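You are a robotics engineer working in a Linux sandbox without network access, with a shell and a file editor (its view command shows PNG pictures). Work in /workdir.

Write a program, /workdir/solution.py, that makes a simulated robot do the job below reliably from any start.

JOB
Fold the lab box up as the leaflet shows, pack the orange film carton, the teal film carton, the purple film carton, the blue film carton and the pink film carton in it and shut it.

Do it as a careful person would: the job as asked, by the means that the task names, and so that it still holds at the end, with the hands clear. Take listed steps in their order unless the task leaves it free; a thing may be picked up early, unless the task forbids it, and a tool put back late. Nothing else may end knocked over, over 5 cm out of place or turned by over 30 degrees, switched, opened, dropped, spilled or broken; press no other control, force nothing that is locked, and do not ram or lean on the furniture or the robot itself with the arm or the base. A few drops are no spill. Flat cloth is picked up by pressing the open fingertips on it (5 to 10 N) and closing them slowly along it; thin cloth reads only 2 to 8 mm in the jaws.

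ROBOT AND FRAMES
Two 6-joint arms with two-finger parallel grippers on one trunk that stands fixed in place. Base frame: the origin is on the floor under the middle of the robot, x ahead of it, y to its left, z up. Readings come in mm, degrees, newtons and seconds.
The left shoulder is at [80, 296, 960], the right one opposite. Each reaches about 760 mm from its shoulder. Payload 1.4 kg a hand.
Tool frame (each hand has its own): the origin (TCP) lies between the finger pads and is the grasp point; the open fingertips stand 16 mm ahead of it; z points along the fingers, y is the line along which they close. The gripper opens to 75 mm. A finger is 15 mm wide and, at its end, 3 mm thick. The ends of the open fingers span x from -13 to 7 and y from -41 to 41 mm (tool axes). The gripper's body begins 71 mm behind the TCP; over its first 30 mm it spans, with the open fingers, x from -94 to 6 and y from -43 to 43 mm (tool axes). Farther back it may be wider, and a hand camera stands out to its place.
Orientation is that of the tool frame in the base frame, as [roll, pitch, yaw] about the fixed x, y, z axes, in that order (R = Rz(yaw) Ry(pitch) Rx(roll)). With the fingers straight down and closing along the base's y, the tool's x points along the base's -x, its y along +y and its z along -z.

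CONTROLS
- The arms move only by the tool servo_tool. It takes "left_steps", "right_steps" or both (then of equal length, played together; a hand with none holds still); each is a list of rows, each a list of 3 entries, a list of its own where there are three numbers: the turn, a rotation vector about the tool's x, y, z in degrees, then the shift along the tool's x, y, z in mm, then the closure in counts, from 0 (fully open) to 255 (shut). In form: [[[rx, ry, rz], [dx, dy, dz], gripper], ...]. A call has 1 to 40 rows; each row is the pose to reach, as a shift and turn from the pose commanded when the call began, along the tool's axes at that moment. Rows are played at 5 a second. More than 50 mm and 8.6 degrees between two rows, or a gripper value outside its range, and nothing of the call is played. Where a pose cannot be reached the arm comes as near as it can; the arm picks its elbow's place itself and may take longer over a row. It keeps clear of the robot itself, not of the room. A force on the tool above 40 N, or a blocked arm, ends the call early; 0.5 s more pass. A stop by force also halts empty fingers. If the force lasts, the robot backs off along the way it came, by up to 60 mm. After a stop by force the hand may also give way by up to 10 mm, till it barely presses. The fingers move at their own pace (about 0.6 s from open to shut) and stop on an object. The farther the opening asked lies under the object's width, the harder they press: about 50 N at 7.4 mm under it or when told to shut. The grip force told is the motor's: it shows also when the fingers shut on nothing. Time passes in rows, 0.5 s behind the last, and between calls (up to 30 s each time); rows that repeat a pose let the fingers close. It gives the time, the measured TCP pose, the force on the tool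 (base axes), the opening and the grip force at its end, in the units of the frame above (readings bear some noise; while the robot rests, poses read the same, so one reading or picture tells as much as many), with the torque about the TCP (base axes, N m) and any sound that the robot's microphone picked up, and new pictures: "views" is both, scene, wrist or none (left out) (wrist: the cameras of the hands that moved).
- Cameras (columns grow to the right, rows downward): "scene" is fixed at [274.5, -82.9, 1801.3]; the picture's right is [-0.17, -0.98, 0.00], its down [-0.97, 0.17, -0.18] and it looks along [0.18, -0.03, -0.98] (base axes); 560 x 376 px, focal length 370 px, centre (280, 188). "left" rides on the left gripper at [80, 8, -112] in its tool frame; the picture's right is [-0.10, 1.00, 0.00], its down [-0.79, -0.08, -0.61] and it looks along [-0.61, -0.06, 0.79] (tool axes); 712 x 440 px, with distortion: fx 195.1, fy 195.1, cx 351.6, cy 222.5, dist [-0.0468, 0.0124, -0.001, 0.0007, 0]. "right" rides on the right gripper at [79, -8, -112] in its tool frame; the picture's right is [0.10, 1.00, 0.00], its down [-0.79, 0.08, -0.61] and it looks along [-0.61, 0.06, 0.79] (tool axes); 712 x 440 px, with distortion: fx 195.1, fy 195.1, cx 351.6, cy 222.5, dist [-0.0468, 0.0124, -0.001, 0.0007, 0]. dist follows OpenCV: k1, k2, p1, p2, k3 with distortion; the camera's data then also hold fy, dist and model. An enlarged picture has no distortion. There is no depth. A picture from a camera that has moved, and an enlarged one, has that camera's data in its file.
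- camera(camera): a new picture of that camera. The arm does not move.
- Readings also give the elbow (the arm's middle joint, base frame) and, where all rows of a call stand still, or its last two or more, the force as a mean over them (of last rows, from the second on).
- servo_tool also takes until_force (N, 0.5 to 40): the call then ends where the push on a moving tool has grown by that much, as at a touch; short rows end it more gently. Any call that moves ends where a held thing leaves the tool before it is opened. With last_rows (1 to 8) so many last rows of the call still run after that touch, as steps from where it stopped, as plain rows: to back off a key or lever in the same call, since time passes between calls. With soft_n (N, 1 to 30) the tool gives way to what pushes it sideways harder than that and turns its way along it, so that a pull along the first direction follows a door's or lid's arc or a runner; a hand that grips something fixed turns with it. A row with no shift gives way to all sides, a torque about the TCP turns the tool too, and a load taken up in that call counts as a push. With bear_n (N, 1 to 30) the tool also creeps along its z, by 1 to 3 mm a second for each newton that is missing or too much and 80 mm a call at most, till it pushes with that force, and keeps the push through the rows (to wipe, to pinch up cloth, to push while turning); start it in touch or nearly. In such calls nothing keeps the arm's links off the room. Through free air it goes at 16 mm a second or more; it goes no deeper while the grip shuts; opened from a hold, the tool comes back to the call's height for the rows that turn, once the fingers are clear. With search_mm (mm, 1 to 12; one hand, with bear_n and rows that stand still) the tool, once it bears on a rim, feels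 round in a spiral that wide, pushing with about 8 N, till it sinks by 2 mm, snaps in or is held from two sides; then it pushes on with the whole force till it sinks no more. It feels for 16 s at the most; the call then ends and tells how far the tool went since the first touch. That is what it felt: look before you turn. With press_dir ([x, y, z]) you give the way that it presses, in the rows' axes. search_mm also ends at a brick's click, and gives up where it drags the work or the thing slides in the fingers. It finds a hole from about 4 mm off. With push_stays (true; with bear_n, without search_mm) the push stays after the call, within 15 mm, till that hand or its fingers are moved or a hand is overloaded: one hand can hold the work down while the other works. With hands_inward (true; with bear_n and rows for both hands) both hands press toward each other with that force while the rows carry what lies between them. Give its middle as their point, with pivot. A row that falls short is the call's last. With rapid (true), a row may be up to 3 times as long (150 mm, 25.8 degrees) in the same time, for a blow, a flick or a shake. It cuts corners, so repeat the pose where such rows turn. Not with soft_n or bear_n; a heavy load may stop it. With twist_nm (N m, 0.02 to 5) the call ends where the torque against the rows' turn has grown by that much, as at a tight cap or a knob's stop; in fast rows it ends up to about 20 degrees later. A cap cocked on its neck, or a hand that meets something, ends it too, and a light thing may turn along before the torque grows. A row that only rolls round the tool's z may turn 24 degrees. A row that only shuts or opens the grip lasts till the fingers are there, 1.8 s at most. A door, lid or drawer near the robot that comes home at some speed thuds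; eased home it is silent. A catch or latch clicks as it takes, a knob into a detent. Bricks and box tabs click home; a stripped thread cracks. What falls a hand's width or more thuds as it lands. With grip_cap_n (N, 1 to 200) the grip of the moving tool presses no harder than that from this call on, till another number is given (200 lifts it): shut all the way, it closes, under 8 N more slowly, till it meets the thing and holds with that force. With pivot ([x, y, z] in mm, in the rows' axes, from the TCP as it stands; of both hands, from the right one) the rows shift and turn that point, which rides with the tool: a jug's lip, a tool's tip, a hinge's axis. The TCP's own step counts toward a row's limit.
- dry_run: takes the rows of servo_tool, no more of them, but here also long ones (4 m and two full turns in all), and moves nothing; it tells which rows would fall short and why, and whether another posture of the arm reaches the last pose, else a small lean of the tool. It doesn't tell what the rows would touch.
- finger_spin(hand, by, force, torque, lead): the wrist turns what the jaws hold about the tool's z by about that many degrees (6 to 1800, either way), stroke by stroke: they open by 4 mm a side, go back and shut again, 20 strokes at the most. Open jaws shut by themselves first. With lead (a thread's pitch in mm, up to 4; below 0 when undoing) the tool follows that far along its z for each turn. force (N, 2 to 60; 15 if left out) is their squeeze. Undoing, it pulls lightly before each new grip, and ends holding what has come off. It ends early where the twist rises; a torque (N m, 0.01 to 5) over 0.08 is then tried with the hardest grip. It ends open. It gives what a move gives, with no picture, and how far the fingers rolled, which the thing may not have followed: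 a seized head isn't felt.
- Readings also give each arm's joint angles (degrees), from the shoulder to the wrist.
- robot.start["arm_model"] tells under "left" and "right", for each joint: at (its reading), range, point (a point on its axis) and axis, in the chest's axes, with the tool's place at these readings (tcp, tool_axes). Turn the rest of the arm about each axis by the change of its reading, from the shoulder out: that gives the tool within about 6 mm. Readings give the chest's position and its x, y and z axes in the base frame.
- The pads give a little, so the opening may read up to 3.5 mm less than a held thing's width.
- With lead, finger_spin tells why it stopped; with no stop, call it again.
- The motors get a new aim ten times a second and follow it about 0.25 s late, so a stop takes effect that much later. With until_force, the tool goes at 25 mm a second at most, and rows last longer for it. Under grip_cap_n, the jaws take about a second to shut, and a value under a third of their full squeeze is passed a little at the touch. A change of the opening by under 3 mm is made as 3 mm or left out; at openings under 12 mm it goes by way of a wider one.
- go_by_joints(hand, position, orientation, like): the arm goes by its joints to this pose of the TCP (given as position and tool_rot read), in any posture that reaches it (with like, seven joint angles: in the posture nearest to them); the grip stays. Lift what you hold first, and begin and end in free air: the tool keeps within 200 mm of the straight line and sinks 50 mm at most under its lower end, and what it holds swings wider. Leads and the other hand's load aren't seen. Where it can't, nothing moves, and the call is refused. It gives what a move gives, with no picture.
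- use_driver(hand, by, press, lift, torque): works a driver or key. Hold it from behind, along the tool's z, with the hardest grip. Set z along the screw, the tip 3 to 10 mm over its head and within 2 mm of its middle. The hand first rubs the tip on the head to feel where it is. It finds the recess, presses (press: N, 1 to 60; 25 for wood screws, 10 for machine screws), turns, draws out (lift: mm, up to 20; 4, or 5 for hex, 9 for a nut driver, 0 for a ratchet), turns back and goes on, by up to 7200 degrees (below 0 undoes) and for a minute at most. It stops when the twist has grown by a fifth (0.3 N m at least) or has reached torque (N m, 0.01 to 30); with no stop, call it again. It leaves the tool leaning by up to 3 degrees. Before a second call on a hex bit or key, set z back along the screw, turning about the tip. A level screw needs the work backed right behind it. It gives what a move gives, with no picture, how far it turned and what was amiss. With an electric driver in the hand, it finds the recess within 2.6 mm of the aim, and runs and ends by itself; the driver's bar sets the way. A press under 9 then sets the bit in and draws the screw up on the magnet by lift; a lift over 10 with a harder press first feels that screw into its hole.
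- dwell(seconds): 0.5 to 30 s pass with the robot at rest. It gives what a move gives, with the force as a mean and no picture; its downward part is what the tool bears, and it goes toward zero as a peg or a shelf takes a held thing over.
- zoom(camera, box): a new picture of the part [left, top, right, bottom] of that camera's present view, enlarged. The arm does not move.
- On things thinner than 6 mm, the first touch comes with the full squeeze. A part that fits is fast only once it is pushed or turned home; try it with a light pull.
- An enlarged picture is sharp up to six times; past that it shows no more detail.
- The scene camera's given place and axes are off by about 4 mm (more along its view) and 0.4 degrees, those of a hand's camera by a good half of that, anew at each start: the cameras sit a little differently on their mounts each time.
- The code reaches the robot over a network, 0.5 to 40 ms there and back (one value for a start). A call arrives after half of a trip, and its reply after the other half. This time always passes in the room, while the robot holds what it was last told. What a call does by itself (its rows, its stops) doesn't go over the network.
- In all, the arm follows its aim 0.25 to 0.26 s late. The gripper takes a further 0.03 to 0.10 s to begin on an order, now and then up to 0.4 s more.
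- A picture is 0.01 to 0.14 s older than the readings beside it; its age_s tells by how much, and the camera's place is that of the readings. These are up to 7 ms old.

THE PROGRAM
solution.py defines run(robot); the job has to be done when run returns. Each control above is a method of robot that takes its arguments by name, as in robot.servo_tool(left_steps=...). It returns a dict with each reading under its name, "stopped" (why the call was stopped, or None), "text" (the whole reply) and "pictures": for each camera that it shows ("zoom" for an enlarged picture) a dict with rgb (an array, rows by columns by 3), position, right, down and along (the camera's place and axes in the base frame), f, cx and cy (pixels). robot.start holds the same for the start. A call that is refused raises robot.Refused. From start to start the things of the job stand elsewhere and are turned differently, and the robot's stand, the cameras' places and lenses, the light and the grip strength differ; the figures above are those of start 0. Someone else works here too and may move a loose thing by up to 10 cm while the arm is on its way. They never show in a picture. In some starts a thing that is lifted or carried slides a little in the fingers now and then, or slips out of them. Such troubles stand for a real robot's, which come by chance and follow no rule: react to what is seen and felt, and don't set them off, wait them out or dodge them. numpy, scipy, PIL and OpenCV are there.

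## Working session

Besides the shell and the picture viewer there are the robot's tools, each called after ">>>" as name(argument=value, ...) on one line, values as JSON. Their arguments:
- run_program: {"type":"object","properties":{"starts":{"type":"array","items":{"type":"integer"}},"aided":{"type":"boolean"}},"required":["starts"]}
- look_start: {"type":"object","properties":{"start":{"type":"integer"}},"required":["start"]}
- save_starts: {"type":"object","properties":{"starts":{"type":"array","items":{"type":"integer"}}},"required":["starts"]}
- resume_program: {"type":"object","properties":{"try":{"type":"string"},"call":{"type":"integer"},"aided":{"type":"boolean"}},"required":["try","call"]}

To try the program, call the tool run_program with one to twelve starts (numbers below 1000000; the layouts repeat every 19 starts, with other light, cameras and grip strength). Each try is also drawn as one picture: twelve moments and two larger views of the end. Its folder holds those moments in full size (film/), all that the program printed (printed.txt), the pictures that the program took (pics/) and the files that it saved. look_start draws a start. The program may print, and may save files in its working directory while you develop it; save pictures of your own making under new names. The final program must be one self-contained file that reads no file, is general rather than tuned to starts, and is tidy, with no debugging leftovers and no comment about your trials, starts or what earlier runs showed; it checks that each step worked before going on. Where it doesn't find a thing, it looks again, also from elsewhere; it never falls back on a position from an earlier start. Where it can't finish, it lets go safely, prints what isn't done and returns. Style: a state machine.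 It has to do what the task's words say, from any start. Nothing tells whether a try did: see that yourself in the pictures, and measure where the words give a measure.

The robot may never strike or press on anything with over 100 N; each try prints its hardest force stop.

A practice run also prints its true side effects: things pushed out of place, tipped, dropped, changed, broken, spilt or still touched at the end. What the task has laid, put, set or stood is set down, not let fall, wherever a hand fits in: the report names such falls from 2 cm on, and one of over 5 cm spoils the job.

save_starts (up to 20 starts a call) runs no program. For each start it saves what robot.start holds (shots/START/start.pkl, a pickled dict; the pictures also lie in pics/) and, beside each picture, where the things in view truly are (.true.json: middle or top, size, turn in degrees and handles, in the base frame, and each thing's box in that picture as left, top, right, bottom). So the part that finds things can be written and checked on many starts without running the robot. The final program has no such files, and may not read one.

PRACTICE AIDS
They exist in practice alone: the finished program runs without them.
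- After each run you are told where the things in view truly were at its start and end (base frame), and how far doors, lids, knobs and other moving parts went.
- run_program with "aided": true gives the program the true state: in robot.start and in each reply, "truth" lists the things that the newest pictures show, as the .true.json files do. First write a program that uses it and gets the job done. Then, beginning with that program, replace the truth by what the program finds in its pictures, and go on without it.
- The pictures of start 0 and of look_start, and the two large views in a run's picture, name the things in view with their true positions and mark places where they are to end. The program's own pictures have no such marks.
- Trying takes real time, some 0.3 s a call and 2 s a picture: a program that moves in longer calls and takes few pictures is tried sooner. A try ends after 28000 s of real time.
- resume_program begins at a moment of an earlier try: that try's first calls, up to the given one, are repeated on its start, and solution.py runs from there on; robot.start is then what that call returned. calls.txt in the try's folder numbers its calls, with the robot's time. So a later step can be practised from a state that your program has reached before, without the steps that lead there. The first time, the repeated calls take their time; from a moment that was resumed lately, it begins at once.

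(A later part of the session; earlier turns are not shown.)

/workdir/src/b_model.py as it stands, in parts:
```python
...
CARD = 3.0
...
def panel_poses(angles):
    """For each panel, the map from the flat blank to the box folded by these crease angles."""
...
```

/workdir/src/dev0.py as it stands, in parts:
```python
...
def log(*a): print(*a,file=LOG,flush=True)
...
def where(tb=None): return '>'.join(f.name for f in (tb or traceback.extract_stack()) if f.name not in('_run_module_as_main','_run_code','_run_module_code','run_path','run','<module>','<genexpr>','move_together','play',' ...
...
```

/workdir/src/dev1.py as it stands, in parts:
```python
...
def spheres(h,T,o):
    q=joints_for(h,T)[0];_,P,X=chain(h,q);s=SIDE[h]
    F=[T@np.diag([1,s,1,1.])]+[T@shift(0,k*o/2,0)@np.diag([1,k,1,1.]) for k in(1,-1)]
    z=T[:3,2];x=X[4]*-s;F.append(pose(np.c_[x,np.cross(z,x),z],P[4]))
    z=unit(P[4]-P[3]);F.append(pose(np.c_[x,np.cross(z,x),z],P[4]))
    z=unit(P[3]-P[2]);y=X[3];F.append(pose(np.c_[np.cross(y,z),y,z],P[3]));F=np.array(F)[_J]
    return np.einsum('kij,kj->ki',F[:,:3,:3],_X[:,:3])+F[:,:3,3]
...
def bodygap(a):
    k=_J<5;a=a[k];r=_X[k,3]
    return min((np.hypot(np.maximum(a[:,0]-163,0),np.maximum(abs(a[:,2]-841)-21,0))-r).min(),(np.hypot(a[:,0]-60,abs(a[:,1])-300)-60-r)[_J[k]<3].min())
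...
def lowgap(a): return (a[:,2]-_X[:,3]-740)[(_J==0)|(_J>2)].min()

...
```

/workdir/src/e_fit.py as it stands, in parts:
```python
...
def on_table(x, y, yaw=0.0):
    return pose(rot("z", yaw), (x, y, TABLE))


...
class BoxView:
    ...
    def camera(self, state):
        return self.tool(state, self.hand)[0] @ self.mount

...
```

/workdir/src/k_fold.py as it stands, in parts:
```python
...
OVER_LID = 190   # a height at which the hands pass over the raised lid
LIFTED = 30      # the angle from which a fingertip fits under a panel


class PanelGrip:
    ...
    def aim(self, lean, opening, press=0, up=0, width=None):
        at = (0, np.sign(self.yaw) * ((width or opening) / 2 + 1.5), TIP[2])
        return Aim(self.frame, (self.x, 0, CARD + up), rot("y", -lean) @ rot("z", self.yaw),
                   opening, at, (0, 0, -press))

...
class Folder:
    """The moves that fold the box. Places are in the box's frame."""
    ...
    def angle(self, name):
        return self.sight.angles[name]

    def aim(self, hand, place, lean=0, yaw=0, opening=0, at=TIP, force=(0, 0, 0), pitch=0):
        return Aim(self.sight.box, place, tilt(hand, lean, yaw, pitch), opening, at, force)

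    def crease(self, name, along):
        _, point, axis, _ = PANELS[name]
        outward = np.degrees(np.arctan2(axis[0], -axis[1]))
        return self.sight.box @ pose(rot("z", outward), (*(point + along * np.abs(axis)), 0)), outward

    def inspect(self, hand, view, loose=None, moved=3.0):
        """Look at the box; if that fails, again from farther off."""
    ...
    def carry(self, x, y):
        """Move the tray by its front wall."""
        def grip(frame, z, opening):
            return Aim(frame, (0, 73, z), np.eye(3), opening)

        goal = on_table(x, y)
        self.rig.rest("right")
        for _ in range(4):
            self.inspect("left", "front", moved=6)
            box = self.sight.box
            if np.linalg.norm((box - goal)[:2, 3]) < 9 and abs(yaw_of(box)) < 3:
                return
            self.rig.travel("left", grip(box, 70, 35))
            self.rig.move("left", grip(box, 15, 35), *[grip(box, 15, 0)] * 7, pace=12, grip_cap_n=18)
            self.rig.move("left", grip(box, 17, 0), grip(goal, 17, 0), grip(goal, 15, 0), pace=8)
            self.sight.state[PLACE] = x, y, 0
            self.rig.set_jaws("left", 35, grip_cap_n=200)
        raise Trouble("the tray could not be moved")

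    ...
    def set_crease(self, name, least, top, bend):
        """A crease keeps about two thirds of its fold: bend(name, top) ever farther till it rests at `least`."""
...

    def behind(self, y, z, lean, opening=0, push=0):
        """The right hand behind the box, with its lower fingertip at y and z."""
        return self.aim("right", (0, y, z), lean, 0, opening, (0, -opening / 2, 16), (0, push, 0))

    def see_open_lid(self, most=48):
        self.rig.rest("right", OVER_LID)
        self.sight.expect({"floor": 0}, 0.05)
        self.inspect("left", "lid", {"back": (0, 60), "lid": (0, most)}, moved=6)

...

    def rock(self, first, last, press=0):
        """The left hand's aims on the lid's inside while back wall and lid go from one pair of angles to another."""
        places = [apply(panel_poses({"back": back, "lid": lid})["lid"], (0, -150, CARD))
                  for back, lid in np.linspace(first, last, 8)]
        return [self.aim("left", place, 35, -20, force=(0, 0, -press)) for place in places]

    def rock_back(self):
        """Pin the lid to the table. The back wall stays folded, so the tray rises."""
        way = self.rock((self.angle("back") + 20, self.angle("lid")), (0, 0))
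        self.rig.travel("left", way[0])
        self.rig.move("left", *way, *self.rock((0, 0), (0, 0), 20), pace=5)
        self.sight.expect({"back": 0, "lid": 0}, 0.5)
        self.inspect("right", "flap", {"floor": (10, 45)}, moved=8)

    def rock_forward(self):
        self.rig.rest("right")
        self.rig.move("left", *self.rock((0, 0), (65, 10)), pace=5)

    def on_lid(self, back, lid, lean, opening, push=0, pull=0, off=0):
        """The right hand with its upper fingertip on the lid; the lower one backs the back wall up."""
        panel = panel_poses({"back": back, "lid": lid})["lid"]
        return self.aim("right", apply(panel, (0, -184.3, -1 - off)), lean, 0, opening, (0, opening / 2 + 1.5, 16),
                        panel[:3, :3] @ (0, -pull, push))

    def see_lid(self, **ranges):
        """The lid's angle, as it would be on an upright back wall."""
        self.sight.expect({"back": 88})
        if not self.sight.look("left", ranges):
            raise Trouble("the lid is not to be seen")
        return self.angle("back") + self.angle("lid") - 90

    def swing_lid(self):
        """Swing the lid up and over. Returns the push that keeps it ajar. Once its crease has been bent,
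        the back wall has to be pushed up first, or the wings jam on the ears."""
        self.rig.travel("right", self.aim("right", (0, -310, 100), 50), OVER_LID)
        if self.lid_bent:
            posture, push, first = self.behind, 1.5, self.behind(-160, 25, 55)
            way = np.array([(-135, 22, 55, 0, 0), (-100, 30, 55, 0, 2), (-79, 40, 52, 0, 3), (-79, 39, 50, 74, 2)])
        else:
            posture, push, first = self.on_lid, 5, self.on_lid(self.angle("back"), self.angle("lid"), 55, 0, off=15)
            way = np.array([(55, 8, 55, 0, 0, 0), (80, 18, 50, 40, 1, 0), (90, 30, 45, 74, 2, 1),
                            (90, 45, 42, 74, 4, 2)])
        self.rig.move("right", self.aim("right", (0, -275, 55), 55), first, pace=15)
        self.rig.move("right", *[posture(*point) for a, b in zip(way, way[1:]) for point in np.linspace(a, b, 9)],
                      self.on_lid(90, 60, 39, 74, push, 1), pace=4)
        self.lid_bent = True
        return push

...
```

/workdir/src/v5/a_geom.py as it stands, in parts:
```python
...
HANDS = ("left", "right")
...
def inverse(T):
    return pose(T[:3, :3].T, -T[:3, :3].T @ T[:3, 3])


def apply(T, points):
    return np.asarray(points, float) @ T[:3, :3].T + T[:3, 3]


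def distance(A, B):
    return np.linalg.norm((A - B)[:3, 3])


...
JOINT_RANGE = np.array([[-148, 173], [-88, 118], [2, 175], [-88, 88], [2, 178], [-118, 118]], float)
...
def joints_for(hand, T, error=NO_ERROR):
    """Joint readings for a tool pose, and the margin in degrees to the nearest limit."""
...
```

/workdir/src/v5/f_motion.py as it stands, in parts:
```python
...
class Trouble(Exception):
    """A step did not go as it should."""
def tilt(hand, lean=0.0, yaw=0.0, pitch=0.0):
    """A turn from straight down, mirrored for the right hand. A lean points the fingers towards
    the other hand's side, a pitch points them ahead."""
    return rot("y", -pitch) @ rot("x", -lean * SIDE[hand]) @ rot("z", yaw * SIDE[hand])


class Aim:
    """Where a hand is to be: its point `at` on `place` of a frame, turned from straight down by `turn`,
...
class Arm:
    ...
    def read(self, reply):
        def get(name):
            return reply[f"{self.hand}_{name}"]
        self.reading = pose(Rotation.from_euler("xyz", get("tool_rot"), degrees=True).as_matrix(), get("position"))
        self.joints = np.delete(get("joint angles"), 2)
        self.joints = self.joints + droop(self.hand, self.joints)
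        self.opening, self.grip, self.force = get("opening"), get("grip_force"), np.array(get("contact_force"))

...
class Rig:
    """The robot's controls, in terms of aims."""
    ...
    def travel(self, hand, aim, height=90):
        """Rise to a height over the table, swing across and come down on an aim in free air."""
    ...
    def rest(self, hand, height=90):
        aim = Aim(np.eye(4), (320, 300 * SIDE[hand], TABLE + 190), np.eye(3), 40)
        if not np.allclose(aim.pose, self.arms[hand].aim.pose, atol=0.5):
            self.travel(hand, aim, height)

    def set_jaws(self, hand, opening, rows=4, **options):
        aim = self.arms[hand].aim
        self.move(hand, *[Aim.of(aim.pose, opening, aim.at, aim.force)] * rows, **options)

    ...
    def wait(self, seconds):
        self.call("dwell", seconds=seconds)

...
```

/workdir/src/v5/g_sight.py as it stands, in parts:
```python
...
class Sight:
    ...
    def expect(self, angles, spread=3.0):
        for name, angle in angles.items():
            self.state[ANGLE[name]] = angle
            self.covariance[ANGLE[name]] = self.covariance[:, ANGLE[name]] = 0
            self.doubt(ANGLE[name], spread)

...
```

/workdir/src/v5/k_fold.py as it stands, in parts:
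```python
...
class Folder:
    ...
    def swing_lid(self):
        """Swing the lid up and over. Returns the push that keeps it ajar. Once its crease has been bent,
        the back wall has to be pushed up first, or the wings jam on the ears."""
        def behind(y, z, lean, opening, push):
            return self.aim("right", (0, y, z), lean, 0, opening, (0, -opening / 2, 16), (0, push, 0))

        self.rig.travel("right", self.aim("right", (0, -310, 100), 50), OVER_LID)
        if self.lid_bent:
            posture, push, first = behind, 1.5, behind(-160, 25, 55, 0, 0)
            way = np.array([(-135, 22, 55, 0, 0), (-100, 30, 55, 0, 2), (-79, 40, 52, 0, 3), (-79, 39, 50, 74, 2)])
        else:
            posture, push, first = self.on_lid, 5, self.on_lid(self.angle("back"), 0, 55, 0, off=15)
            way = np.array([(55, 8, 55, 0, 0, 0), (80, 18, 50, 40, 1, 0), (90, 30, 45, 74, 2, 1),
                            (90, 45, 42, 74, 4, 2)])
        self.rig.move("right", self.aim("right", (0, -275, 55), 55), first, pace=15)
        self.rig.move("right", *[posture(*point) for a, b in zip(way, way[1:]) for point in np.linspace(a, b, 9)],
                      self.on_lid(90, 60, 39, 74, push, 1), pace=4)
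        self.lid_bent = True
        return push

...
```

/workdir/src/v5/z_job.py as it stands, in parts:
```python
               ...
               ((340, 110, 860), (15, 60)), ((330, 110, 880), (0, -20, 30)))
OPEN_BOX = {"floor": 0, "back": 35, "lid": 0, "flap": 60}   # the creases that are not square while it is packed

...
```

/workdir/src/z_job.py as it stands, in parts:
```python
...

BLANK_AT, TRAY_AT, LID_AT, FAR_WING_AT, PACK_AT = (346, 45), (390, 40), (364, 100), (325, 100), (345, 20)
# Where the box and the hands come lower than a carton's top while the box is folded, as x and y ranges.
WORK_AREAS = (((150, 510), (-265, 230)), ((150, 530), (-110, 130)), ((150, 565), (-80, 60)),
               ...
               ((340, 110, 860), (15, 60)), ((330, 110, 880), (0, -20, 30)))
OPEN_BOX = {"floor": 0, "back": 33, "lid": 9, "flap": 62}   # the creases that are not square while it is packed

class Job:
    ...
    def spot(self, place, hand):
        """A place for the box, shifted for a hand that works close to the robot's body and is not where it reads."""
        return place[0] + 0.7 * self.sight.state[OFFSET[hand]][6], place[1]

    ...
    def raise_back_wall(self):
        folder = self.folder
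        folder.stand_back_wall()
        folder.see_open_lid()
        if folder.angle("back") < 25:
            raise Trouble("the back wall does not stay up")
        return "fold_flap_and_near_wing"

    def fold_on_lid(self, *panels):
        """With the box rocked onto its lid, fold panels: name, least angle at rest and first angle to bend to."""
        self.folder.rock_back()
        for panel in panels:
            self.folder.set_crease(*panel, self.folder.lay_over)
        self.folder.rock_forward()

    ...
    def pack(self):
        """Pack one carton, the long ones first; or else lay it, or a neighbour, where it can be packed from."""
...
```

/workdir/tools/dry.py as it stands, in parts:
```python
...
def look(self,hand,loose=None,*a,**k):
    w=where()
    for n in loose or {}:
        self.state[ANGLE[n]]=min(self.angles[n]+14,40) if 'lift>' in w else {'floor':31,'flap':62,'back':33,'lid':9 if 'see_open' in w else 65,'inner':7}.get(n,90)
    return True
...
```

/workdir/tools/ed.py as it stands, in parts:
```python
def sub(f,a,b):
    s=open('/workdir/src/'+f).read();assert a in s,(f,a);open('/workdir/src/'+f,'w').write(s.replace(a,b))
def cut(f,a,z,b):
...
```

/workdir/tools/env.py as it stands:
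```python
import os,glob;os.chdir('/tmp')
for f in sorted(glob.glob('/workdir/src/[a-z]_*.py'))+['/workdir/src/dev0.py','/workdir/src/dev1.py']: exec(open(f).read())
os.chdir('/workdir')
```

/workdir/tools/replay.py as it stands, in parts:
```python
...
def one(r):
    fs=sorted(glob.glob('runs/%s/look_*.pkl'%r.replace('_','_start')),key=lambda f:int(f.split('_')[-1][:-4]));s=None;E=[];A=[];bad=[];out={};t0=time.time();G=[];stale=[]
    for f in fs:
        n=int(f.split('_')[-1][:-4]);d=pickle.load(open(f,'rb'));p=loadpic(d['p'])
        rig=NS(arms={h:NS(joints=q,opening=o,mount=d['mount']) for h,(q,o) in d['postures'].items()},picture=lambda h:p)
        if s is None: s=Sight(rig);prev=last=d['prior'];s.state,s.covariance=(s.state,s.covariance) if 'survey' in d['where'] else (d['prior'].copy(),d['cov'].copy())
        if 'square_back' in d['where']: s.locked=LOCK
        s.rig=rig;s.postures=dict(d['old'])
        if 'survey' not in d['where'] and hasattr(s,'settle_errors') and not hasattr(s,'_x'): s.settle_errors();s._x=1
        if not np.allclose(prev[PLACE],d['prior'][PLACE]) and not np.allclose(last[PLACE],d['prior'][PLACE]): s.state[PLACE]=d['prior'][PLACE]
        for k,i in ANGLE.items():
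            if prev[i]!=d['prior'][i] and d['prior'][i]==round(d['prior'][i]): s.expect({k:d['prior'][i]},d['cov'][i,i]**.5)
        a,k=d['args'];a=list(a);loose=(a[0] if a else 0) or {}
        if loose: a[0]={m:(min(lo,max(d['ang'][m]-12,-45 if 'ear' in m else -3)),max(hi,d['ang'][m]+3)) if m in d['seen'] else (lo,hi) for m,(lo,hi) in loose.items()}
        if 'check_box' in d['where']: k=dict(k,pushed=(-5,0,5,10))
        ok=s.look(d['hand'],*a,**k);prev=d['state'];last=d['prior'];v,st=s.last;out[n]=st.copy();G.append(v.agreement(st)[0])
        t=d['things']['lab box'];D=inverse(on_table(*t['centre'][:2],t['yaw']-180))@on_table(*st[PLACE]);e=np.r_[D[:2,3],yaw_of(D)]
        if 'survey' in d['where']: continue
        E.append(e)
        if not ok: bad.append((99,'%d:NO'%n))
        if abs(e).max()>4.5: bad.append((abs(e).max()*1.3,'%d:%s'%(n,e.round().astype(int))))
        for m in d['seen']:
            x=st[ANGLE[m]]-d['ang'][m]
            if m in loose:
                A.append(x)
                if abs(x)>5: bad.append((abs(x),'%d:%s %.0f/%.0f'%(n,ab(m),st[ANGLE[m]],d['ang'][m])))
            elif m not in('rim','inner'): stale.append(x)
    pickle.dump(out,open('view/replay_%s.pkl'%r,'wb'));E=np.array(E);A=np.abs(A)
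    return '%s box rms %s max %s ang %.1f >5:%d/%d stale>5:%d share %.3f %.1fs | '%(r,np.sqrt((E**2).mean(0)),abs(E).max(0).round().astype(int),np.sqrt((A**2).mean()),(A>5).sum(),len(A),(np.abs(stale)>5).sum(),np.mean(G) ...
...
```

```bash
cd /workdir && cat > /tmp/a.py <<'E'
exec(open('/workdir/tools/env.py').read())
for hand in HANDS:
  for bx,by in((364,100),(345,20),(390,40),(325,100)):
    B=on_table(bx,by);o=[]
    for a in range(0,101,10):
        A=Aim(B@panel_poses({'floor':a})['floor'],(0,73,15),np.eye(3),7);q,m=joints_for(hand,A.pose)
        s=spheres(hand,A.pose,7);o.append('%d/%d'%(m,bodygap(s)))
    print(hand,bx,by,*o,q.round())
print(JOINT_RANGE)
E
python3 /tmp/a.py; sed -n 285,320p src/v5/k_fold.py; grep -n -A14 'def raise_back\|def fold_back' src/v5/z_job.py
```

```text
left 364 100 51/102 40/111 27/121 13/129 -4/134 -29/134 -65/130 -124/123 -182/113 -235/104 -283/99 [ 55. 100.  14. 168. 124.  97.]
left 345 20 48/84 34/95 19/106 0/115 -30/120 -85/120 -154/116 -222/108 -287/97 -348/86 -401/80 [ 60. 100.  14. 168. 119.  96.]
left 390 40 44/128 31/135 16/143 -3/150 -42/154 -106/155 -174/151 -241/145 -305/137 -364/128 -416/111 [ 56.  99.  14. 169. 123.  97.]
left 325 100 56/65 44/78 31/91 16/101 0/107 -18/107 -47/102 -83/93 -140/81 -193/68 -241/60 [ 58. 101.  14. 167. 121.  96.]
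right 364 100 -98/102 -39/110 19/118 42/125 58/128 50/127 41/123 32/116 24/107 1/100 -38/98 [  17.   66.  119. -126.   19.  120.]
right 345 20 20/84 37/93 48/103 59/110 56/113 46/112 35/108 25/99 14/90 -5/82 -76/79 [   4.   73.  114. -164.   11.  156.]
right 390 40 -49/128 9/134 34/141 50/146 55/149 46/149 35/145 25/139 15/132 3/126 -57/124 [   7.   73.  106. -145.   12.  145.]
right 325 100 -61/65 6/76 36/87 54/95 61/99 52/98 43/93 34/84 26/72 -5/62 -44/59 [  19.   65.  128. -132.   21.  117.]
[[-148.  173.]
 [ -88.  118.]
 [   2.  175.]
 [ -88.   88.]
 [   2.  178.]
 [-118.  118.]]
        self.rig.persist("left", [Aim.of(self.rig.arms["left"].pose, 50)] * 8, grip_cap_n=200)

    def press_rim(self):
        """Press the tabs fully home, and keep them there till the rim's creases have set."""
        with suppress(Trouble):   # a push that is stopped for its force has been hard enough
            self.hold("left", (0, 60, 46), 45, 0, 33)
            self.rig.wait(20)

    def bend_back_wall(self, name, top):
        """Pinch the near wing, lift the lid by it and stand the back wall up for a while."""
        def wing(back, lid, opening, up=0, push=0):
            frame = self.sight.box @ panel_poses({"back": back, "lid": lid - back})["lid"]
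            x = -76 - 25 * np.cos(np.radians(self.angle("near wing"))) * (up > 0)
            return Aim(frame, (x, -185, 15 + up), tilt("right", 48, -90), opening,
                       force=rot("x", lid - back) @ (0, 0, push))

        back, lid = self.angle(name), self.angle(name) + self.angle("lid")
        self.hold("left", (35, 15, CARD), 38, -45, 28)
        self.rig.travel("right", wing(back, lid, 40, up=55))
        self.rig.move("right", wing(back, lid, 40, up=15), wing(back, lid, 40), *[wing(back, lid, 0)] * 5, pace=10)
        if not 1 < self.rig.arms["right"].opening < 8:
            raise Trouble("the wing was missed")
        self.rig.move("right", *[wing(back, angle, 0) for angle in np.linspace(lid, 60, 7)], pace=8)
        self.rig.move("right", *[wing(angle, 60, 0, push=5) for angle in np.linspace(back, min(top, 100), 7)[1:]],
                      pace=5)
        self.rig.wait(10)
        self.rig.move("right", wing(70, 60, 0), wing(45, 60, 0), pace=6)
        self.rig.rest("left")
        self.rig.move("right", *[wing(45, 60, 24)] * 3, wing(45, 60, 24, up=40), pace=10)
        self.rig.move("right", Aim.of(shift(-35, 0, 0) @ self.rig.arms["right"].aim.pose, 24),
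                      self.aim("right", (-110, -230, 160), 10, -60))
        self.rig.rest("right", OVER_LID)
        self.sight.expect({"lid": 0}, 1)
        self.inspect("left", "lid", {name: (0, 42)})

    def on_lid(self, back, lid, lean, opening, push=0, pull=0, off=0):
211:    def raise_back_wall(self):
212-        self.folder.carry(*PACK_AT)
213-        self.folder.inspect("right", "near wing")
214-        self.rig.rest("right")
215-        self.folder.set_crease("back", 25, 90, self.folder.bend_back_wall)
216-        return "pack"
217-
218-    def pack(self):
219-        """Pack one carton, the long ones first; or else lay it, or a neighbour, where it can be packed from."""
220-        packer = self.packer
221-        packer.search()
222-        left = [name for name in CARTONS if name not in packer.packed]
223-        if not left:
224-            return "shut"
225-        due = [name for name in left if CARTONS[name][0] == CARTONS[left[0]][0]]
```

```bash
cd /workdir && cat > /tmp/a.py <<'E'
exec(open('/workdir/tools/env.py').read())
hand='right'
for by in (20,36,50):
  for bx in (285,305,325,345,365):
   for z in (15,):
    B=on_table(bx,by);o=[]
    for a,zz in ((0,60),(0,z),(10,z),(70,z),(80,z),(85,z),(90,z)):
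        A=Aim(B@panel_poses({'floor':a})['floor'],(0,73,zz),np.eye(3),7);q,m=joints_for(hand,A.pose)
        s=spheres(hand,A.pose,7);o.append('%d/%d'%(m,bodygap(s)))
    print(bx,by,z,*o,q.round())
for yaw in(-15,-8,8):
  for pitch in (0,8,15):
    B=on_table(345,36,yaw);o=[]
    for a,zz in ((0,60),(0,z),(10,z),(70,z),(80,z),(85,z),(90,z),(95,z)):
        A=Aim(B@panel_poses({'floor':a})['floor'],(0,73,zz),tilt('right',0,0,pitch),7);q,m=joints_for(hand,A.pose)
        s=spheres(hand,A.pose,7);o.append('%d/%d'%(m,bodygap(s)))
    print(yaw,pitch,*o,q.round())
for pitch in (8,15,22,30):
    B=on_table(345,36,0);o=[]
    for a,zz in ((0,60),(0,z),(10,z),(70,z),(80,z),(85,z),(90,z),(95,z)):
        A=Aim(B@panel_poses({'floor':a})['floor'],(0,73,zz),tilt('right',0,0,pitch),7);q,m=joints_for(hand,A.pose)
        s=spheres(hand,A.pose,7);o.append('%d/%d/%d'%(m,bodygap(s),lowgap(s)))
    print(0,pitch,*o,q.round())
for pitch in (15,22,30):
  for gx in (-30,0):
    B=on_table(364,100,0);o=[]
    for a,zz in ((0,60),(0,z),(10,z),(70,z),(80,z),(85,z),(90,z),(95,z)):
        A=Aim(B@panel_poses({'floor':a})['floor'],(gx,73,zz),tilt('right',0,0,pitch),7);q,m=joints_for(hand,A.pose)
        s=spheres(hand,A.pose,7);o.append('%d/%d/%d'%(m,bodygap(s),lowgap(s)))
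    print('LID_AT',pitch,gx,*o,q.round())
E
python3 /tmp/a.py
```

```text
285 20 15 25/68 33/31 45/48 27/58 16/42 11/34 -18/26 [  10.   46.  150. -106.   10.   90.]
305 20 15 22/78 30/47 43/61 26/70 15/56 11/49 -13/43 [   9.   46.  146. -102.    9.   90.]
325 20 15 19/91 26/65 40/76 25/84 15/72 10/67 -9/62 [  9.  46. 141. -98.   9.  90.]
345 20 15 14/106 20/84 37/93 25/99 14/90 9/85 -5/82 [  8.  47. 136. -94.   8.  90.]
365 20 15 -3/122 8/103 33/111 24/116 13/108 9/104 -1/101 [  8.  48. 131. -90.   8.  90.]
285 36 15 22/68 29/31 43/48 29/58 19/42 11/34 -17/26 [  13.   46.  149. -106.   13.   90.]
305 36 15 19/78 26/47 40/61 28/70 18/56 13/49 -13/43 [  12.   46.  145. -101.   12.   90.]
325 36 15 14/91 20/65 37/76 27/84 17/72 12/67 -9/62 [ 12.  47. 140. -97.  12.  90.]
345 36 15 -1/106 9/84 34/93 26/99 16/90 12/85 -5/82 [ 11.  47. 136. -93.  11.  90.]
365 36 15 -28/122 -18/103 26/111 25/116 15/108 11/104 -1/101 [ 10.  48. 131. -89.  10.  90.]
285 50 15 18/68 26/31 41/48 31/58 21/42 8/34 -16/26 [  16.   46.  149. -105.   16.   90.]
305 50 15 14/78 21/47 38/61 30/70 20/56 13/49 -12/43 [  15.   46.  144. -100.   15.   90.]
325 50 15 0/91 10/65 35/76 29/84 19/72 15/67 -8/62 [ 14.  47. 140. -96.  14.  90.]
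345 50 15 -25/106 -15/84 29/93 28/99 18/90 14/85 -4/82 [ 13.  47. 135. -92.  13.  90.]
365 50 15 -44/122 -35/103 19/111 27/116 17/108 13/104 0/101 [ 13.  49. 130. -89.  13.  90.]
-15 0 -2/122 8/103 37/104 30/69 15/49 -1/39 -20/29 -39/21 [  11.   57.  150. -127.   27.  100.]
-15 8 16/100 22/83 44/83 24/57 6/38 -9/28 -26/11 -43/0 [  13.   58.  155. -131.   36.   97.]
-15 15 24/81 30/68 49/66 20/47 0/31 -16/17 -32/-5 -48/-21 [  16.   60.  159. -136.   46.   96.]
-8 0 -3/114 7/94 35/99 33/82 24/66 8/59 -12/52 -36/47 [   9.   57.  141. -124.   18.  105.]
-8 8 18/91 24/73 44/77 30/67 15/52 0/44 -18/37 -37/31 [  10.   56.  148. -125.   27.  101.]
-8 15 27/72 33/57 51/59 25/55 7/41 -8/34 -24/20 -40/12 [  12.   57.  153. -128.   35.   98.]
8 0 3/100 11/76 33/90 21/120 10/116 5/115 1/114 -71/114 [   9.   72.  102. -160.    5.  165.]
8 8 24/77 30/55 44/67 26/101 16/97 11/95 -2/94 -38/94 [   9.   61.  125. -126.   10.  120.]
8 15 35/57 42/39 54/48 32/85 22/81 14/79 -7/78 -30/78 [   9.   57.  134. -119.   16.  108.]
0 8 22/83/131 27/63/86 44/71/115 33/82/121 24/73/108 11/68/100 -10/64/91 -33/62/62 [   9.   57.  138. -122.   18.  107.]
0 15 31/63/134 37/47/89 52/52/113 32/68/121 17/59/108 2/54/100 -15/50/91 -33/47/69 [   9.   56.  144. -121.   25.  102.]
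0 22 39/44/136 46/34/91 60/35/110 26/55/120 9/47/107 -5/43/100 -20/34/91 -35/29/73 [  11.   55.  149. -123.   33.   99.]
0 30 48/25/121 54/22/76 61/22/99 21/42/118 0/36/106 -12/28/99 -26/12/91 -39/4/77 [  13.   56.  155. -127.   43.   97.]
LID_AT 15 -30 -24/55/134 -14/36/89 32/42/113 36/60/121 14/50/108 1/45/100 -13/40/91 -27/37/74 [  22.   54.  143. -115.   38.   98.]
LID_AT 15 0 -47/79/134 -37/66/89 22/70/113 43/83/121 20/75/108 6/72/100 -7/68/91 -21/66/73 [  20.   54.  137. -109.   36.   98.]
LID_AT 22 -30 6/35/136 14/23/91 40/25/110 31/48/120 8/39/107 -4/34/100 -17/29/91 -30/23/76 [  25.   54.  148. -119.   47.   96.]
LID_AT 22 0 -21/61/136 -7/53/91 33/54/110 35/70/120 13/63/107 1/60/100 -11/56/91 -24/52/76 [  22.   54.  142. -112.   44.   97.]
LID_AT 30 -30 22/14/121 26/11/76 48/11/99 25/36/118 2/29/106 -9/24/99 -22/9/91 -34/0/78 [  28.   55.  153. -122.   58.   95.]
LID_AT 30 0 12/43/121 18/41/76 42/41/99 28/56/118 7/51/106 -4/46/99 -16/34/91 -27/28/78 [  25.   53.  147. -115.   55.   95.]
```

```bash
cd /workdir && cat > src/x2.py <<'E'
def tell(tag='',hand='right'):
    seen=set()
    for c in('scene','left','right'): S.camera(camera=c);seen|=set(S.seen)
    B=inverse(JOB.sight.box);m=JOB.rig.arms[hand]
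    log('  T',S.n,tag,[round(S.ang[n]) if n in seen else None for n in('back','lid','flap','front','rim','inner')],apply(B@m.aim.pose,m.aim.at).round().astype(int),apply(B@m.pose,m.aim.at).round().astype(int),m.force.round().astype(int),'o%.1f'%m.opening,S.things['lab box']['centre'],S.things['lab box']['tilt'])
def split(fn,h='right'):
    mv=Rig.move
    def move(self,hand,*aims,**k):
        w=where()
        if hand==h and w.endswith(fn) and 'grip_cap_n' not in k:
            for a in aims: mv(self,hand,a,**k);tell('',h)
        else: mv(self,hand,*aims,**k)
    Rig.move=move
def stand_back_wall(self):
    def grip(angle, z=15, opening=0):
        return Aim(self.sight.box @ panel_poses({"floor": angle})["floor"], (0, 73, z), tilt("right", pitch=5), opening)
    self.carry(335,36)
    self.rig.rest("left")
    self.inspect("right","tray")
    self.rig.travel("right", grip(0, 65, 35))
    self.rig.move("right", grip(0, 15, 35), *[grip(0)] * 7, pace=12, grip_cap_n=30)
    self.rig.move("right", *[grip(a) for a in (10,20,30,40,50,60,70,80)], pace=6)
    self.rig.wait(10)
    self.rig.move("right", *[grip(a) for a in (60,40,20,0)], pace=8)
    self.rig.set_jaws("right", 35, grip_cap_n=200)
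Folder.stand_back_wall=stand_back_wall
def go(tag):
    split('stand_back_wall')
    JOB.folder.stand_back_wall();JOB.folder.see_open_lid();tell()
E
./mk 'FROM="147_start277@687";FATAL=False' x2
```

```text
(no output)
```

>>> resume_program(try="147_start277", call=687, aided=true)

```text
start 277: the program ran to its end; ended at 1629 s after 81 calls; force stops 0; side effects: none; picture: runs/151_start277/film.png
truly, at the start (base frame, mm): lab box middle [339.0, 134.0, 741.0], turned 163.0 degrees; orange film carton middle [676.0, 296.0, 754.0], turned -43.0 degrees; lab box inside top [338.0, 133.0, 743.0], turned 163.0 degrees; teal film carton middle [559.0, 257.0, 754.0], turned -35.0 degrees; purple film carton middle [563.0, 91.0, 754.0], turned 139.0 degrees; blue film carton middle [486.0, -100.0, 758.0], turned -145.0 degrees; pink film carton middle [454.0, -192.0, 758.0], turned 140.0 degrees; lab box front wall middle [368.0, 231.0, 741.0], turned to -0.0 degrees (shut 90.0, open 0.0); lab box wall top middle [376.0, 257.0, 741.0], turned to -0.0 degrees (shut 90.0, open 0.0); lab box right front ear middle [268.0, 263.0, 741.0], turned to -0.0 degrees (shut 90.0, open 0.0); lab box inner wall middle [384.0, 282.0, 741.0], turned to 0.0 degrees (shut 90.0, open 0.0); lab box right side middle [238.0, 165.0, 741.0], turned to -0.0 degrees (shut 90.0, open 0.0); lab box left front ear middle [470.0, 201.0, 741.0], turned to -0.0 degrees (shut 90.0, open 0.0); lab box left side middle [440.0, 103.0, 741.0], turned to -0.0 degrees (shut 90.0, open 0.0); lab box back wall middle [309.0, 38.0, 741.0], turned to -0.0 degrees (shut 90.0, open 0.0); lab box right back ear middle [208.0, 69.0, 741.0], turned to 0.0 degrees (shut 90.0, open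 0.0)
truly, at the end (base frame, mm): lab box middle [339.0, 36.0, 741.0], turned 180.0 degrees; orange film carton middle [454.0, 355.0, 754.0], turned -75.0 degrees; lab box inside top [339.0, 35.0, 743.0], turned 180.0 degrees; teal film carton middle [516.0, 286.0, 754.0], turned -75.0 degrees; purple film carton middle [401.0, 439.0, 754.0], turned 136.0 degrees; blue film carton middle [548.0, -163.0, 758.0], turned 88.0 degrees; pink film carton middle [341.0, 402.0, 758.0], turned 106.0 degrees; lab box wall top middle [340.0, 110.0, 790.0], turned to 82.8 degrees (shut 90.0, open 0.0); lab box inner wall middle [340.0, 106.0, 767.0], turned to 96.2 degrees (shut 90.0, open 0.0); lab box front wall middle [340.0, 113.0, 766.0], turned to 89.4 degrees (shut 90.0, open 0.0); lab box right front ear middle [287.0, 110.0, 766.0], turned to 89.6 degrees (shut 90.0, open 0.0); lab box left front ear middle [392.0, 109.0, 766.0], turned to 89.6 degrees (shut 90.0, open 0.0); lab box lid flap middle [337.0, -205.0, 867.0], turned to 35.7 degrees (shut 90.0, open 0.0); lab box right side middle [257.0, 37.0, 766.0], turned to 89.2 degrees (shut 90.0, open 0.0); lab box left side middle [421.0, 36.0, 766.0], turned to 89.2 degrees (shut 90.0, open 0.0); lab box right back ear middle [284.0, -37.0, 766.0], turned to 89.6 degrees (shut 90.0, open 0.0)
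truly, parts that move: lab box front wall turns from 90 (shut) to 0 (open) degrees: -0 at the start, -0 to 90.5 on the way, 89.4 at the end; lab box wall top turns from 90 (shut) to 0 (open) degrees: -0 at the start, -0 to 85.9 on the way, 82.8 at the end; lab box right front ear turns from 90 (shut) to 0 (open) degrees: -0 at the start, -0 to 90 on the way, 89.6 at the end; lab box inner wall turns from 90 (shut) to 0 (open) degrees: 0 at the start, 0 to 96.2 on the way, 96.2 at the end; lab box right side turns from 90 (shut) to 0 (open) degrees: -0 at the start, -0 to 89.2 on the way, 89.2 at the end; lab box left front ear turns from 90 (shut) to 0 (open) degrees: -0 at the start, -0 to 89.9 on the way, 89.6 at the end; lab box left side turns from 90 (shut) to 0 (open) degrees: -0 at the start, -0 to 89.2 on the way, 89.2 at the end; lab box back wall turns from 90 (shut) to 0 (open) degrees: -0 at the start, -0 to 77.4 on the way, 33.9 at the end
```

```bash
cd /workdir; cat runs/151*/log.txt | cut -c1-190
```

```text
  T 713  [5, None, None, 90, 85, 96] [ 0 68 41] [-1 60 35] [ 4  5 -1] o8.7 [336.0, 26.0, 752.0] 7
  T 717  [11, None, None, 90, 85, 95] [ 0 59 65] [ 0 52 61] [4 4 0] o8.7 [337.0, 24.0, 767.0] 16
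  T 721  [19, None, None, 90, 86, 95] [ 0 46 88] [ 0 41 85] [3 4 2] o8.7 [337.0, 19.0, 780.0] 26
  T 725  [30, None, None, 90, 86, 95] [  0  29 108] [  2  25 106] [2 3 0] o9.0 [338.0, 13.0, 791.0] 36
  T 729  [42, None, None, 90, 86, 95] [  0   9 125] [  2   6 123] [4 2 1] o9.0 [339.0, 5.0, 800.0] 46
  T 733  [54, None, None, 90, 86, 95] [  0 -13 138] [  3 -15 138] [3 2 1] o9.0 [341.0, -4.0, 808.0] 57
  T 737  [65, None, None, 90, 86, 95] [  0 -38 147] [  3 -39 148] [ 1 -1  5] o9.0 [342.0, -15.0, 814.0] 67
  T 741  [77, None, None, 90, 86, 95] [  0 -64 151] [  2 -65 153] [ 0 -1  4] o9.0 [342.0, -28.0, 817.0] 78
  T 746  [58, None, None, 90, 85, 95] [  0 -13 138] [  0 -10 141] [ 0  0 -3] o8.7 [340.0, 3.0, 808.0] 59
  T 750  [40, None, None, 90, 85, 96] [  0  29 108] [ -1  33 111] [-2 -3  1] o8.7 [339.0, 22.0, 791.0] 40
  T 754  [34, None, None, 90, 84, 96] [ 0 59 65] [ 0 65 68] [-4 -5  0] o8.7 [339.0, 36.0, 768.0] 20
  T 758  [34, None, None, 90, 84, 96] [ 0 73 15] [ 1 78 18] [-4 -6  0] o8.7 [340.0, 38.0, 743.0] 0
  look 764 l  1.00 150  back 35/? lid -0/?
  T 767  [None, None, 36, 89, 83, 96] [ -16 -336  190] [ -16 -336  191] [4 0 0] o39.7 [339.0, 36.0, 741.0] 0
END 768 t=1624 front 89 rim 83 NFE 90 inner 96 NS 89 FFE 90 FS 89 back 34 NBE 90 flap 36 FW 37 FBE 90 NW 37
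```

```bash
cd /workdir && mkdir -p src/v6 && cp src/[a-z]_*.py src/v6/ && cat > /tmp/e.py <<'E'
exec(open('/workdir/tools/ed.py').read())
cut('k_fold.py','    def behind(self','    def rock(self','''    def see_open_lid(self):
        self.rig.rest("right", OVER_LID)
        self.sight.expect({"floor": 0}, 0.05)
        self.sight.expect({"lid": 0}, 1)
        self.inspect("left", "lid", {"back": (0, 45)}, moved=6)

    def stand_back_wall(self):
        """Tip the tray onto its back wall for a while. Unlike lifting the lid, this bends no other crease."""
        def grip(angle, z=15, opening=0):
            tray = self.sight.box @ panel_poses({"floor": angle})["floor"]
            return Aim(tray, (0, 73, z), tilt("right", pitch=5), opening)

        self.rig.rest("left")
        self.rig.travel("right", grip(0, 65, 35), OVER_LID)
        self.sight.look("right")
        self.rig.move("right", grip(0, 65, 35), grip(0, 15, 35), *[grip(0)] * 7, pace=12, grip_cap_n=25)
        if not 4 < self.rig.arms["right"].opening < 16:
            raise Trouble("the front wall was missed")
        way = [grip(angle) for angle in np.linspace(0, 82, 12)]
        self.rig.move("right", *way, pace=7)
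        self.rig.wait(12)
        self.rig.move("right", *way[::-1], pace=7)
        self.rig.set_jaws("right", 35, grip_cap_n=200)
        self.see_open_lid()
        if self.angle("back") < RAISED:
            raise Trouble("the back wall does not stay up")

''')
sub('k_fold.py','''LIFTED = 30      # the angle from which a fingertip fits under a panel
''','''LIFTED = 30      # the angle from which a fingertip fits under a panel
RAISED = 27      # the back wall's angle from which a hand fits under the lid
''')
sub('k_fold.py','''    def rock(self, first, last, press=0):
        """The left hand's aims on the lid's inside while back wall and lid go from one pair of angles to another."""
        places = [apply(panel_poses({"back": back, "lid": lid})["lid"], (0, -150, CARD))
                  for back, lid in np.linspace(first, last, 8)]
''','''    def rock(self, first, last, press=0):
        """The left hand's aims on the lid's inside while it goes from one slope to another."""
        places = [apply(panel_poses({"back": back})["lid"], (0, -150, CARD)) for back in np.linspace(first, last, 8)]
''')
sub('k_fold.py','''self.rock((self.angle("back") + 20, self.angle("lid")), (0, 0))''','''self.rock(self.angle("back") + 25, 0)''')
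sub('k_fold.py','self.rock((0, 0), (0, 0), 20)','self.rock(0, 0, 20)')
sub('k_fold.py','self.rock((0, 0), (65, 10))','self.rock(0, 60)')
sub('k_fold.py','''the wings jam on the ears."""
''','''the wings jam on the ears."""
        def behind(y, z, lean, opening=0, push=0):
            return self.aim("right", (0, y, z), lean, 0, opening, (0, -opening / 2, 16), (0, push, 0))

''')
sub('k_fold.py','self.behind, 1.5, self.behind(-160','behind, 1.5, behind(-160')
sub('k_fold.py','self.on_lid(self.angle("back"), self.angle("lid"), 55','self.on_lid(self.angle("back"), 0, 55')
sub('k_fold.py','''        self.sight.expect({"back": 88})
        if not self.sight.look("left", ranges):
            raise Trouble("the lid is not to be seen")
''','''        box = self.sight.box
        self.sight.expect({"back": 88})
        if not self.sight.look("left", ranges):
            raise Trouble("the lid is not to be seen")
        if distance(self.sight.box, box) > 35:
            raise Trouble("the box has slid off")
''')
sub('z_job.py','''BLANK_AT, TRAY_AT, LID_AT, FAR_WING_AT, PACK_AT = (346, 45), (390, 40), (364, 100), (325, 100), (345, 20)
''','''# Where the box lies for each step, so that the hands get at it.
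BLANK_AT, TRAY_AT, BACK_WALL_AT = (346, 45), (390, 40), (335, 36)
LID_AT, FAR_WING_AT, PACK_AT = (364, 100), (325, 100), (345, 20)
''')
sub('z_job.py','"back": 33, "lid": 9,','"back": 35, "lid": 0,')
cut('z_job.py','    def raise_back_wall','    def fold_on_lid','''    def raise_back_wall(self):
        self.folder.see_open_lid()
        self.folder.carry(*BACK_WALL_AT)
        self.folder.stand_back_wall()
        return "fold_flap_and_near_wing"

''')
cut('z_job.py','    def fold_on_lid','    def pack(self)','''    def fold_on_lid(self, place, *panels):
        """With the box rocked onto its lid, fold panels: name, least angle at rest and first angle to bend to."""
        folder = self.folder
        folder.see_open_lid()
        folder.carry(*self.spot(place, "right"))
        folder.rock_back()
        for panel in panels:
            folder.set_crease(*panel, folder.lay_over)
        folder.rock_forward()

    def fold_flap_and_near_wing(self):
        self.fold_on_lid(LID_AT, ("flap", 58, 119), ("near wing", 86, 149))
        return "fold_far_wing"

    def fold_far_wing(self):
        self.fold_on_lid(FAR_WING_AT, ("far wing", 91, 155))
        return "place_box"

    def place_box(self):
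        """The back wall may have given way under the tray's weight."""
        folder = self.folder
        folder.see_open_lid()
        folder.carry(*PACK_AT)
        if folder.angle("back") < RAISED:
            folder.stand_back_wall()
            folder.carry(*PACK_AT)
        return "pack"

''')
E
python3 /tmp/e.py; grep -n 'OPEN_BOX =' src/v5/z_job.py; ./mk 'FROM="147_start277@687";FATAL=False;PICKS=40'
```

```text
12:OPEN_BOX = {"floor": 0, "back": 35, "lid": 0, "flap": 60}   # the creases that are not square while it is packed
```

>>> resume_program(try="147_start277", call=687, aided=true)

```text
start 277: the program ran to its end; ended at 2109 s after 269 calls; force stops 0; side effects: none; picture: runs/152_start277/film.png
truly, at the start (base frame, mm): lab box middle [339.0, 134.0, 741.0], turned 163.0 degrees; orange film carton middle [676.0, 296.0, 754.0], turned -43.0 degrees; lab box inside top [338.0, 133.0, 743.0], turned 163.0 degrees; teal film carton middle [559.0, 257.0, 754.0], turned -35.0 degrees; purple film carton middle [563.0, 91.0, 754.0], turned 139.0 degrees; blue film carton middle [486.0, -100.0, 758.0], turned -145.0 degrees; pink film carton middle [454.0, -192.0, 758.0], turned 140.0 degrees; lab box front wall middle [368.0, 231.0, 741.0], turned to -0.0 degrees (shut 90.0, open 0.0); lab box wall top middle [376.0, 257.0, 741.0], turned to -0.0 degrees (shut 90.0, open 0.0); lab box right front ear middle [268.0, 263.0, 741.0], turned to -0.0 degrees (shut 90.0, open 0.0); lab box inner wall middle [384.0, 282.0, 741.0], turned to 0.0 degrees (shut 90.0, open 0.0); lab box right side middle [238.0, 165.0, 741.0], turned to -0.0 degrees (shut 90.0, open 0.0); lab box left front ear middle [470.0, 201.0, 741.0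], turned to -0.0 degrees (shut 90.0, open 0.0); lab box left side middle [440.0, 103.0, 741.0], turned to -0.0 degrees (shut 90.0, open 0.0); lab box back wall middle [309.0, 38.0, 741.0], turned to -0.0 degrees (shut 90.0, open 0.0); lab box right back ear middle [208.0, 69.0, 741.0], turned to 0.0 degrees (shut 90.0, open 0.0)
truly, at the end (base frame, mm): lab box middle [344.0, 18.0, 741.0], turned -178.0 degrees; lab box inside top [344.0, 17.0, 743.0], turned -178.0 degrees; lab box wall top middle [342.0, 92.0, 790.0], turned to 78.1 degrees (shut 90.0, open 0.0); lab box front wall middle [341.0, 95.0, 766.0], turned to 89.5 degrees (shut 90.0, open 0.0); lab box inner wall middle [342.0, 88.0, 767.0], turned to 100.9 degrees (shut 90.0, open 0.0); lab box right front ear middle [289.0, 90.0, 766.0], turned to 89.6 degrees (shut 90.0, open 0.0); lab box back wall middle [346.0, -59.0, 766.0], turned to 87.5 degrees (shut 90.0, open 0.0); blue-dotted cap middle [410.0, 525.0, 746.0], turned 90.0 degrees; lab box lid middle [344.0, 11.0, 786.0], turned to 95.1 degrees (shut 90.0, open 0.0); lab box right side middle [262.0, 16.0, 766.0], turned to 89.7 degrees (shut 90.0, open 0.0); lab box right lid wing middle [267.0, 11.0, 768.0], turned to 90.8 degrees (shut 90.0, open 0.0); lab box left side middle [425.0, 21.0, 766.0], turned to 89.7 degrees (shut 90.0, open 0.0); green-taped lens middle [315.0, 615.0, 773.0], turned -105.0 degrees; white-taped lens middle [415.0, 615.0, 776.0], turned -95.0 degrees; grey lens cup middle [220.0, 675.0, 750.0], turned 90.0 degrees; blue-taped lens middle [315.0, 710.0, 769.0], turned -80.0 degrees
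truly, parts that move: lab box front wall turns from 90 (shut) to 0 (open) degrees: -0 at the start, -0 to 90.5 on the way, 89.5 at the end; lab box wall top turns from 90 (shut) to 0 (open) degrees: -0 at the start, -0 to 85.8 on the way, 78.1 at the end; lab box right front ear turns from 90 (shut) to 0 (open) degrees: -0 at the start, -0 to 90 on the way, 89.6 at the end; lab box inner wall turns from 90 (shut) to 0 (open) degrees: 0 at the start, 0 to 101.6 on the way, 100.9 at the end; lab box right side turns from 90 (shut) to 0 (open) degrees: -0 at the start, -0 to 89.7 on the way, 89.7 at the end; lab box left front ear turns from 90 (shut) to 0 (open) degrees: -0 at the start, -0 to 89.6 on the way, 89.6 at the end; lab box left side turns from 90 (shut) to 0 (open) degrees: -0 at the start, -0 to 89.7 on the way, 89.7 at the end; lab box back wall turns from 90 (shut) to 0 (open) degrees: -0 at the start, -0 to 90.5 on the way, 87.5 at the end
The box is folded, packed and shut.
```

```bash
cd /workdir; cat runs/152*/log.txt | cut -c1-150
```

```text
# raise_back_wall 688 t=1538
  look 693 l  1.00 155  back 1/?
  look 719 l  1.00 147  back 36/?
# fold_flap_and_near_wing 719 t=1619
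  look 722 l  1.00 147  back 36/?
  look 739 r  0.99 103 [-2 12  0] floor 29/?
 lay flap 119
  look 747 r  0.99 108 [ 0 10 -1] flap 61/61
 lay NW 149
  look 755 r  0.99 127 [ 0 11 -1] NW 92/92
# fold_far_wing 758 t=1727
  look 761 l  0.99 157  back 34/33
  look 778 r  1.00 147 [-1 12  0] floor 31/?
 lay FW 155
  look 786 r  1.00 131 [-1 13  0] FW 93/93
# place_box 789 t=1809
  look 792 l  1.00 167  back 31/30
# pack 803 t=1833
 pick 803 orange l cost 0 [448 356 740 -75]
 -> z5,-1
  look 824 l  0.98 87 [ 7 -1  0] NBE 90/84
 pick 824 teal l cost 0 [508 284 740 -75]
 -> z6,-0
  look 836 l  0.97 95  NBE 90/84
  look 847 l  0.98 106  FBE 90/84 NBE 90/84
 pick 847 purple l cost 0 [400 440 740 -45]
 -> z7,-2
  look 861 l  1.00 93  FBE 90/84 NBE 90/84
  look 870 l  1.00 73  FBE 90/84 NBE 90/84
 pick 870 blue r cost 0 [ 544 -160  740  -90]
 -> z15,-5
  look 884 r  0.94 104  NBE 90/84
 pick 895 pink l cost 0 [340 404 740 -75]
 -> z19,0
# shut 920 t=2018
  look 934 l  0.97 153  lid 61/59 flap 63/?
  look 936 l  0.95 149  lid 69/66 flap 65/61
  look 938 l  0.96 140  lid 68/65 flap 65/61
  look 942 l  1.00 86  lid 82/82 flap 108/101
  look 944 l  1.00 109  lid 85/85 flap 75/91
# check_lid 947 t=2093
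  look 952 l  1.00 121  back 83/? lid 99/95 flap 55/85
  look 953 l  1.00 122  lid 96/95 flap 65/85
END 956 t=2108 front 90 rim 78 NFE 90 inner 101 NS 90 FFE 90 FS 90 back 88 NBE 90 flap 85 FW 92 FBE 90 lid 95 NW 91
```

```bash
cd /workdir && cat > tools/hist.py <<'E'
# hist.py run 'name,name' [from] : true angles over the looks, when they change
import sys,glob,pickle
for r in sys.argv[1].split(','):
  for run in sorted(glob.glob('/workdir/runs/%s*'%r.replace('_','_start'))):
    fs=sorted(glob.glob(run+'/look_*.pkl'),key=lambda f:int(f.split('_')[-1][:-4]));last=None;o=[];on=len(sys.argv)<4
    for f in fs:
        d=pickle.load(open(f,'rb'));on=on or sys.argv[3] in d['where']
        v=[d['ang'].get(n,0) for n in sys.argv[2].split(',')]
        if on and(last is None or max(abs(a-b) for a,b in zip(v,last))>1.5): o.append('%s %s:%s'%(f.split('_')[-1][:-4],d['where'].replace('go>','').replace('>inspect','')[-22:],'/'.join('%.0f'%x for x in v)));last=v
    print(run[14:],'; '.join(o))
E
python3 tools/hist.py 152 'far back ear,near back ear,rim'; python3 tools/hist.py 147 'far back ear,near back ear' lift_edges;  python3 tools/hist.py 147 'rim' square
```

```text
152_start277 693 ck_wall>see_open_lid>a:91/90/86; 704 aise_back_wall>carry>a:91/90/84; 719 ck_wall>see_open_lid>a:90/90/82; 761 _on_lid>see_open_lid>a:90/90/80; 803 place_box>carry>a:90/90/78; 824 ack>lay_in>check_box>a:90/84/78; 847 ack>lay_in>check_box>a:84/84/78; 934 ing_lid_over>see_lid>a:90/90/78
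147_start272 435 lift_edges>carry>a:92/91; 701 ack>lay_in>check_box>a:92/84; 724 ack>lay_in>check_box>a:84/84; 813 ing_lid_over>see_lid>a:90/90
147_start273 471 lift_edges>carry>a:92/92; 754 ack>lay_in>check_box>a:91/86; 777 ack>lay_in>check_box>a:88/86; 864 ing_lid_over>see_lid>a:90/90
147_start274 475 lift_edges>carry>a:92/91; 765 ack>lay_in>check_box>a:91/87; 836 ack>lay_in>check_box>a:90/87; 877 ing_lid_over>see_lid>a:90/90
147_start275 534 lift_edges>carry>a:92/89; 859 ack>lay_in>check_box>a:84/88; 938 ing_lid_over>see_lid>a:90/90
147_start276 563 lift_edges>carry>a:92/91; 835 ack>lay_in>check_box>a:91/84; 860 ack>lay_in>check_box>a:88/84; 951 ing_lid_over>see_lid>a:90/90
147_start277 533 lift_edges>carry>a:91/91; 802 ack>lay_in>check_box>a:91/78; 825 ack>lay_in>check_box>a:77/78; 911 ing_lid_over>see_lid>a:122/78; 921 ut>tuck_flap>see_lid>a:122/128; 929 ut>tuck_flap>see_lid>a:124/128; 935 ut>tuck_flap>see_lid>a:125/131; 939 ut>tuck_flap>see_lid>a:130/131; 945 ut>tuck_flap>see_lid>a:91/91
147_start278 461 lift_edges>carry>a:91/92; 730 ack>lay_in>check_box>a:90/84; 753 ack>lay_in>check_box>a:84/84; 867 ing_lid_over>see_lid>a:90/90
147_start279 513 lift_edges>carry>a:92/92; 782 ack>lay_in>check_box>a:91/84; 805 ack>lay_in>check_box>a:87/84; 895 ing_lid_over>see_lid>a:90/90; 899 ing_lid_over>see_lid>a:92/90; 936 ut>tuck_flap>see_lid>a:89/89
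147_start280 481 lift_edges>carry>a:91/92; 749 ack>lay_in>check_box>a:90/83; 770 ack>lay_in>check_box>a:84/83; 881 ing_lid_over>see_lid>a:90/92; 922 ut>tuck_flap>see_lid>a:89/89
147_start281 475 lift_edges>carry>a:92/91; 746 ack>lay_in>check_box>a:91/83; 856 ing_lid_over>see_lid>a:91/90; 886 ing_lid_over>see_lid>a:89/89
147_start272 408 quare_back_ears>hold>a:93; 443 lift_edges>carry>a:91; 500 lift_edges>carry>a:89; 647 fold_far_wing>carry>a:87; 678 place_box>carry>a:85
147_start273 444 quare_back_ears>hold>a:93; 479 lift_edges>carry>a:91; 539 lift_edges>carry>a:89; 645 ck_wall>see_open_lid>a:94; 687 fold_far_wing>carry>a:92; 718 place_box>carry>a:90
147_start274 448 quare_back_ears>hold>a:94; 483 lift_edges>carry>a:91; 540 lift_edges>carry>a:89; 645 ck_wall>see_open_lid>a:94; 711 fold_far_wing>carry>a:92; 742 place_box>carry>a:90
147_start275 507 quare_back_ears>hold>a:93; 542 lift_edges>carry>a:92; 746 fold_far_wing>carry>a:89
147_start276 536 quare_back_ears>hold>a:94; 628 lift_edges>carry>a:91; 812 place_box>carry>a:89
147_start277 506 quare_back_ears>hold>a:90; 541 lift_edges>carry>a:88; 600 lift_edges>carry>a:86; 747 fold_far_wing>carry>a:84; 778 place_box>carry>a:82
147_start278 434 quare_back_ears>hold>a:90; 469 lift_edges>carry>a:88; 528 lift_edges>carry>a:86; 634 ck_wall>see_open_lid>a:93; 676 fold_far_wing>carry>a:90; 707 place_box>carry>a:87
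147_start279 486 quare_back_ears>hold>a:90; 521 lift_edges>carry>a:88; 580 lift_edges>carry>a:86; 686 ck_wall>see_open_lid>a:95; 728 fold_far_wing>carry>a:93; 759 place_box>carry>a:90
147_start280 454 quare_back_ears>hold>a:92; 489 lift_edges>carry>a:91; 549 lift_edges>carry>a:89; 655 ck_wall>see_open_lid>a:94; 697 fold_far_wing>carry>a:93; 728 place_box>carry>a:90
147_start281 448 quare_back_ears>hold>a:90; 483 lift_edges>carry>a:88; 540 lift_edges>carry>a:86; 685 fold_far_wing>carry>a:84; 724 place_box>carry>a:82
```

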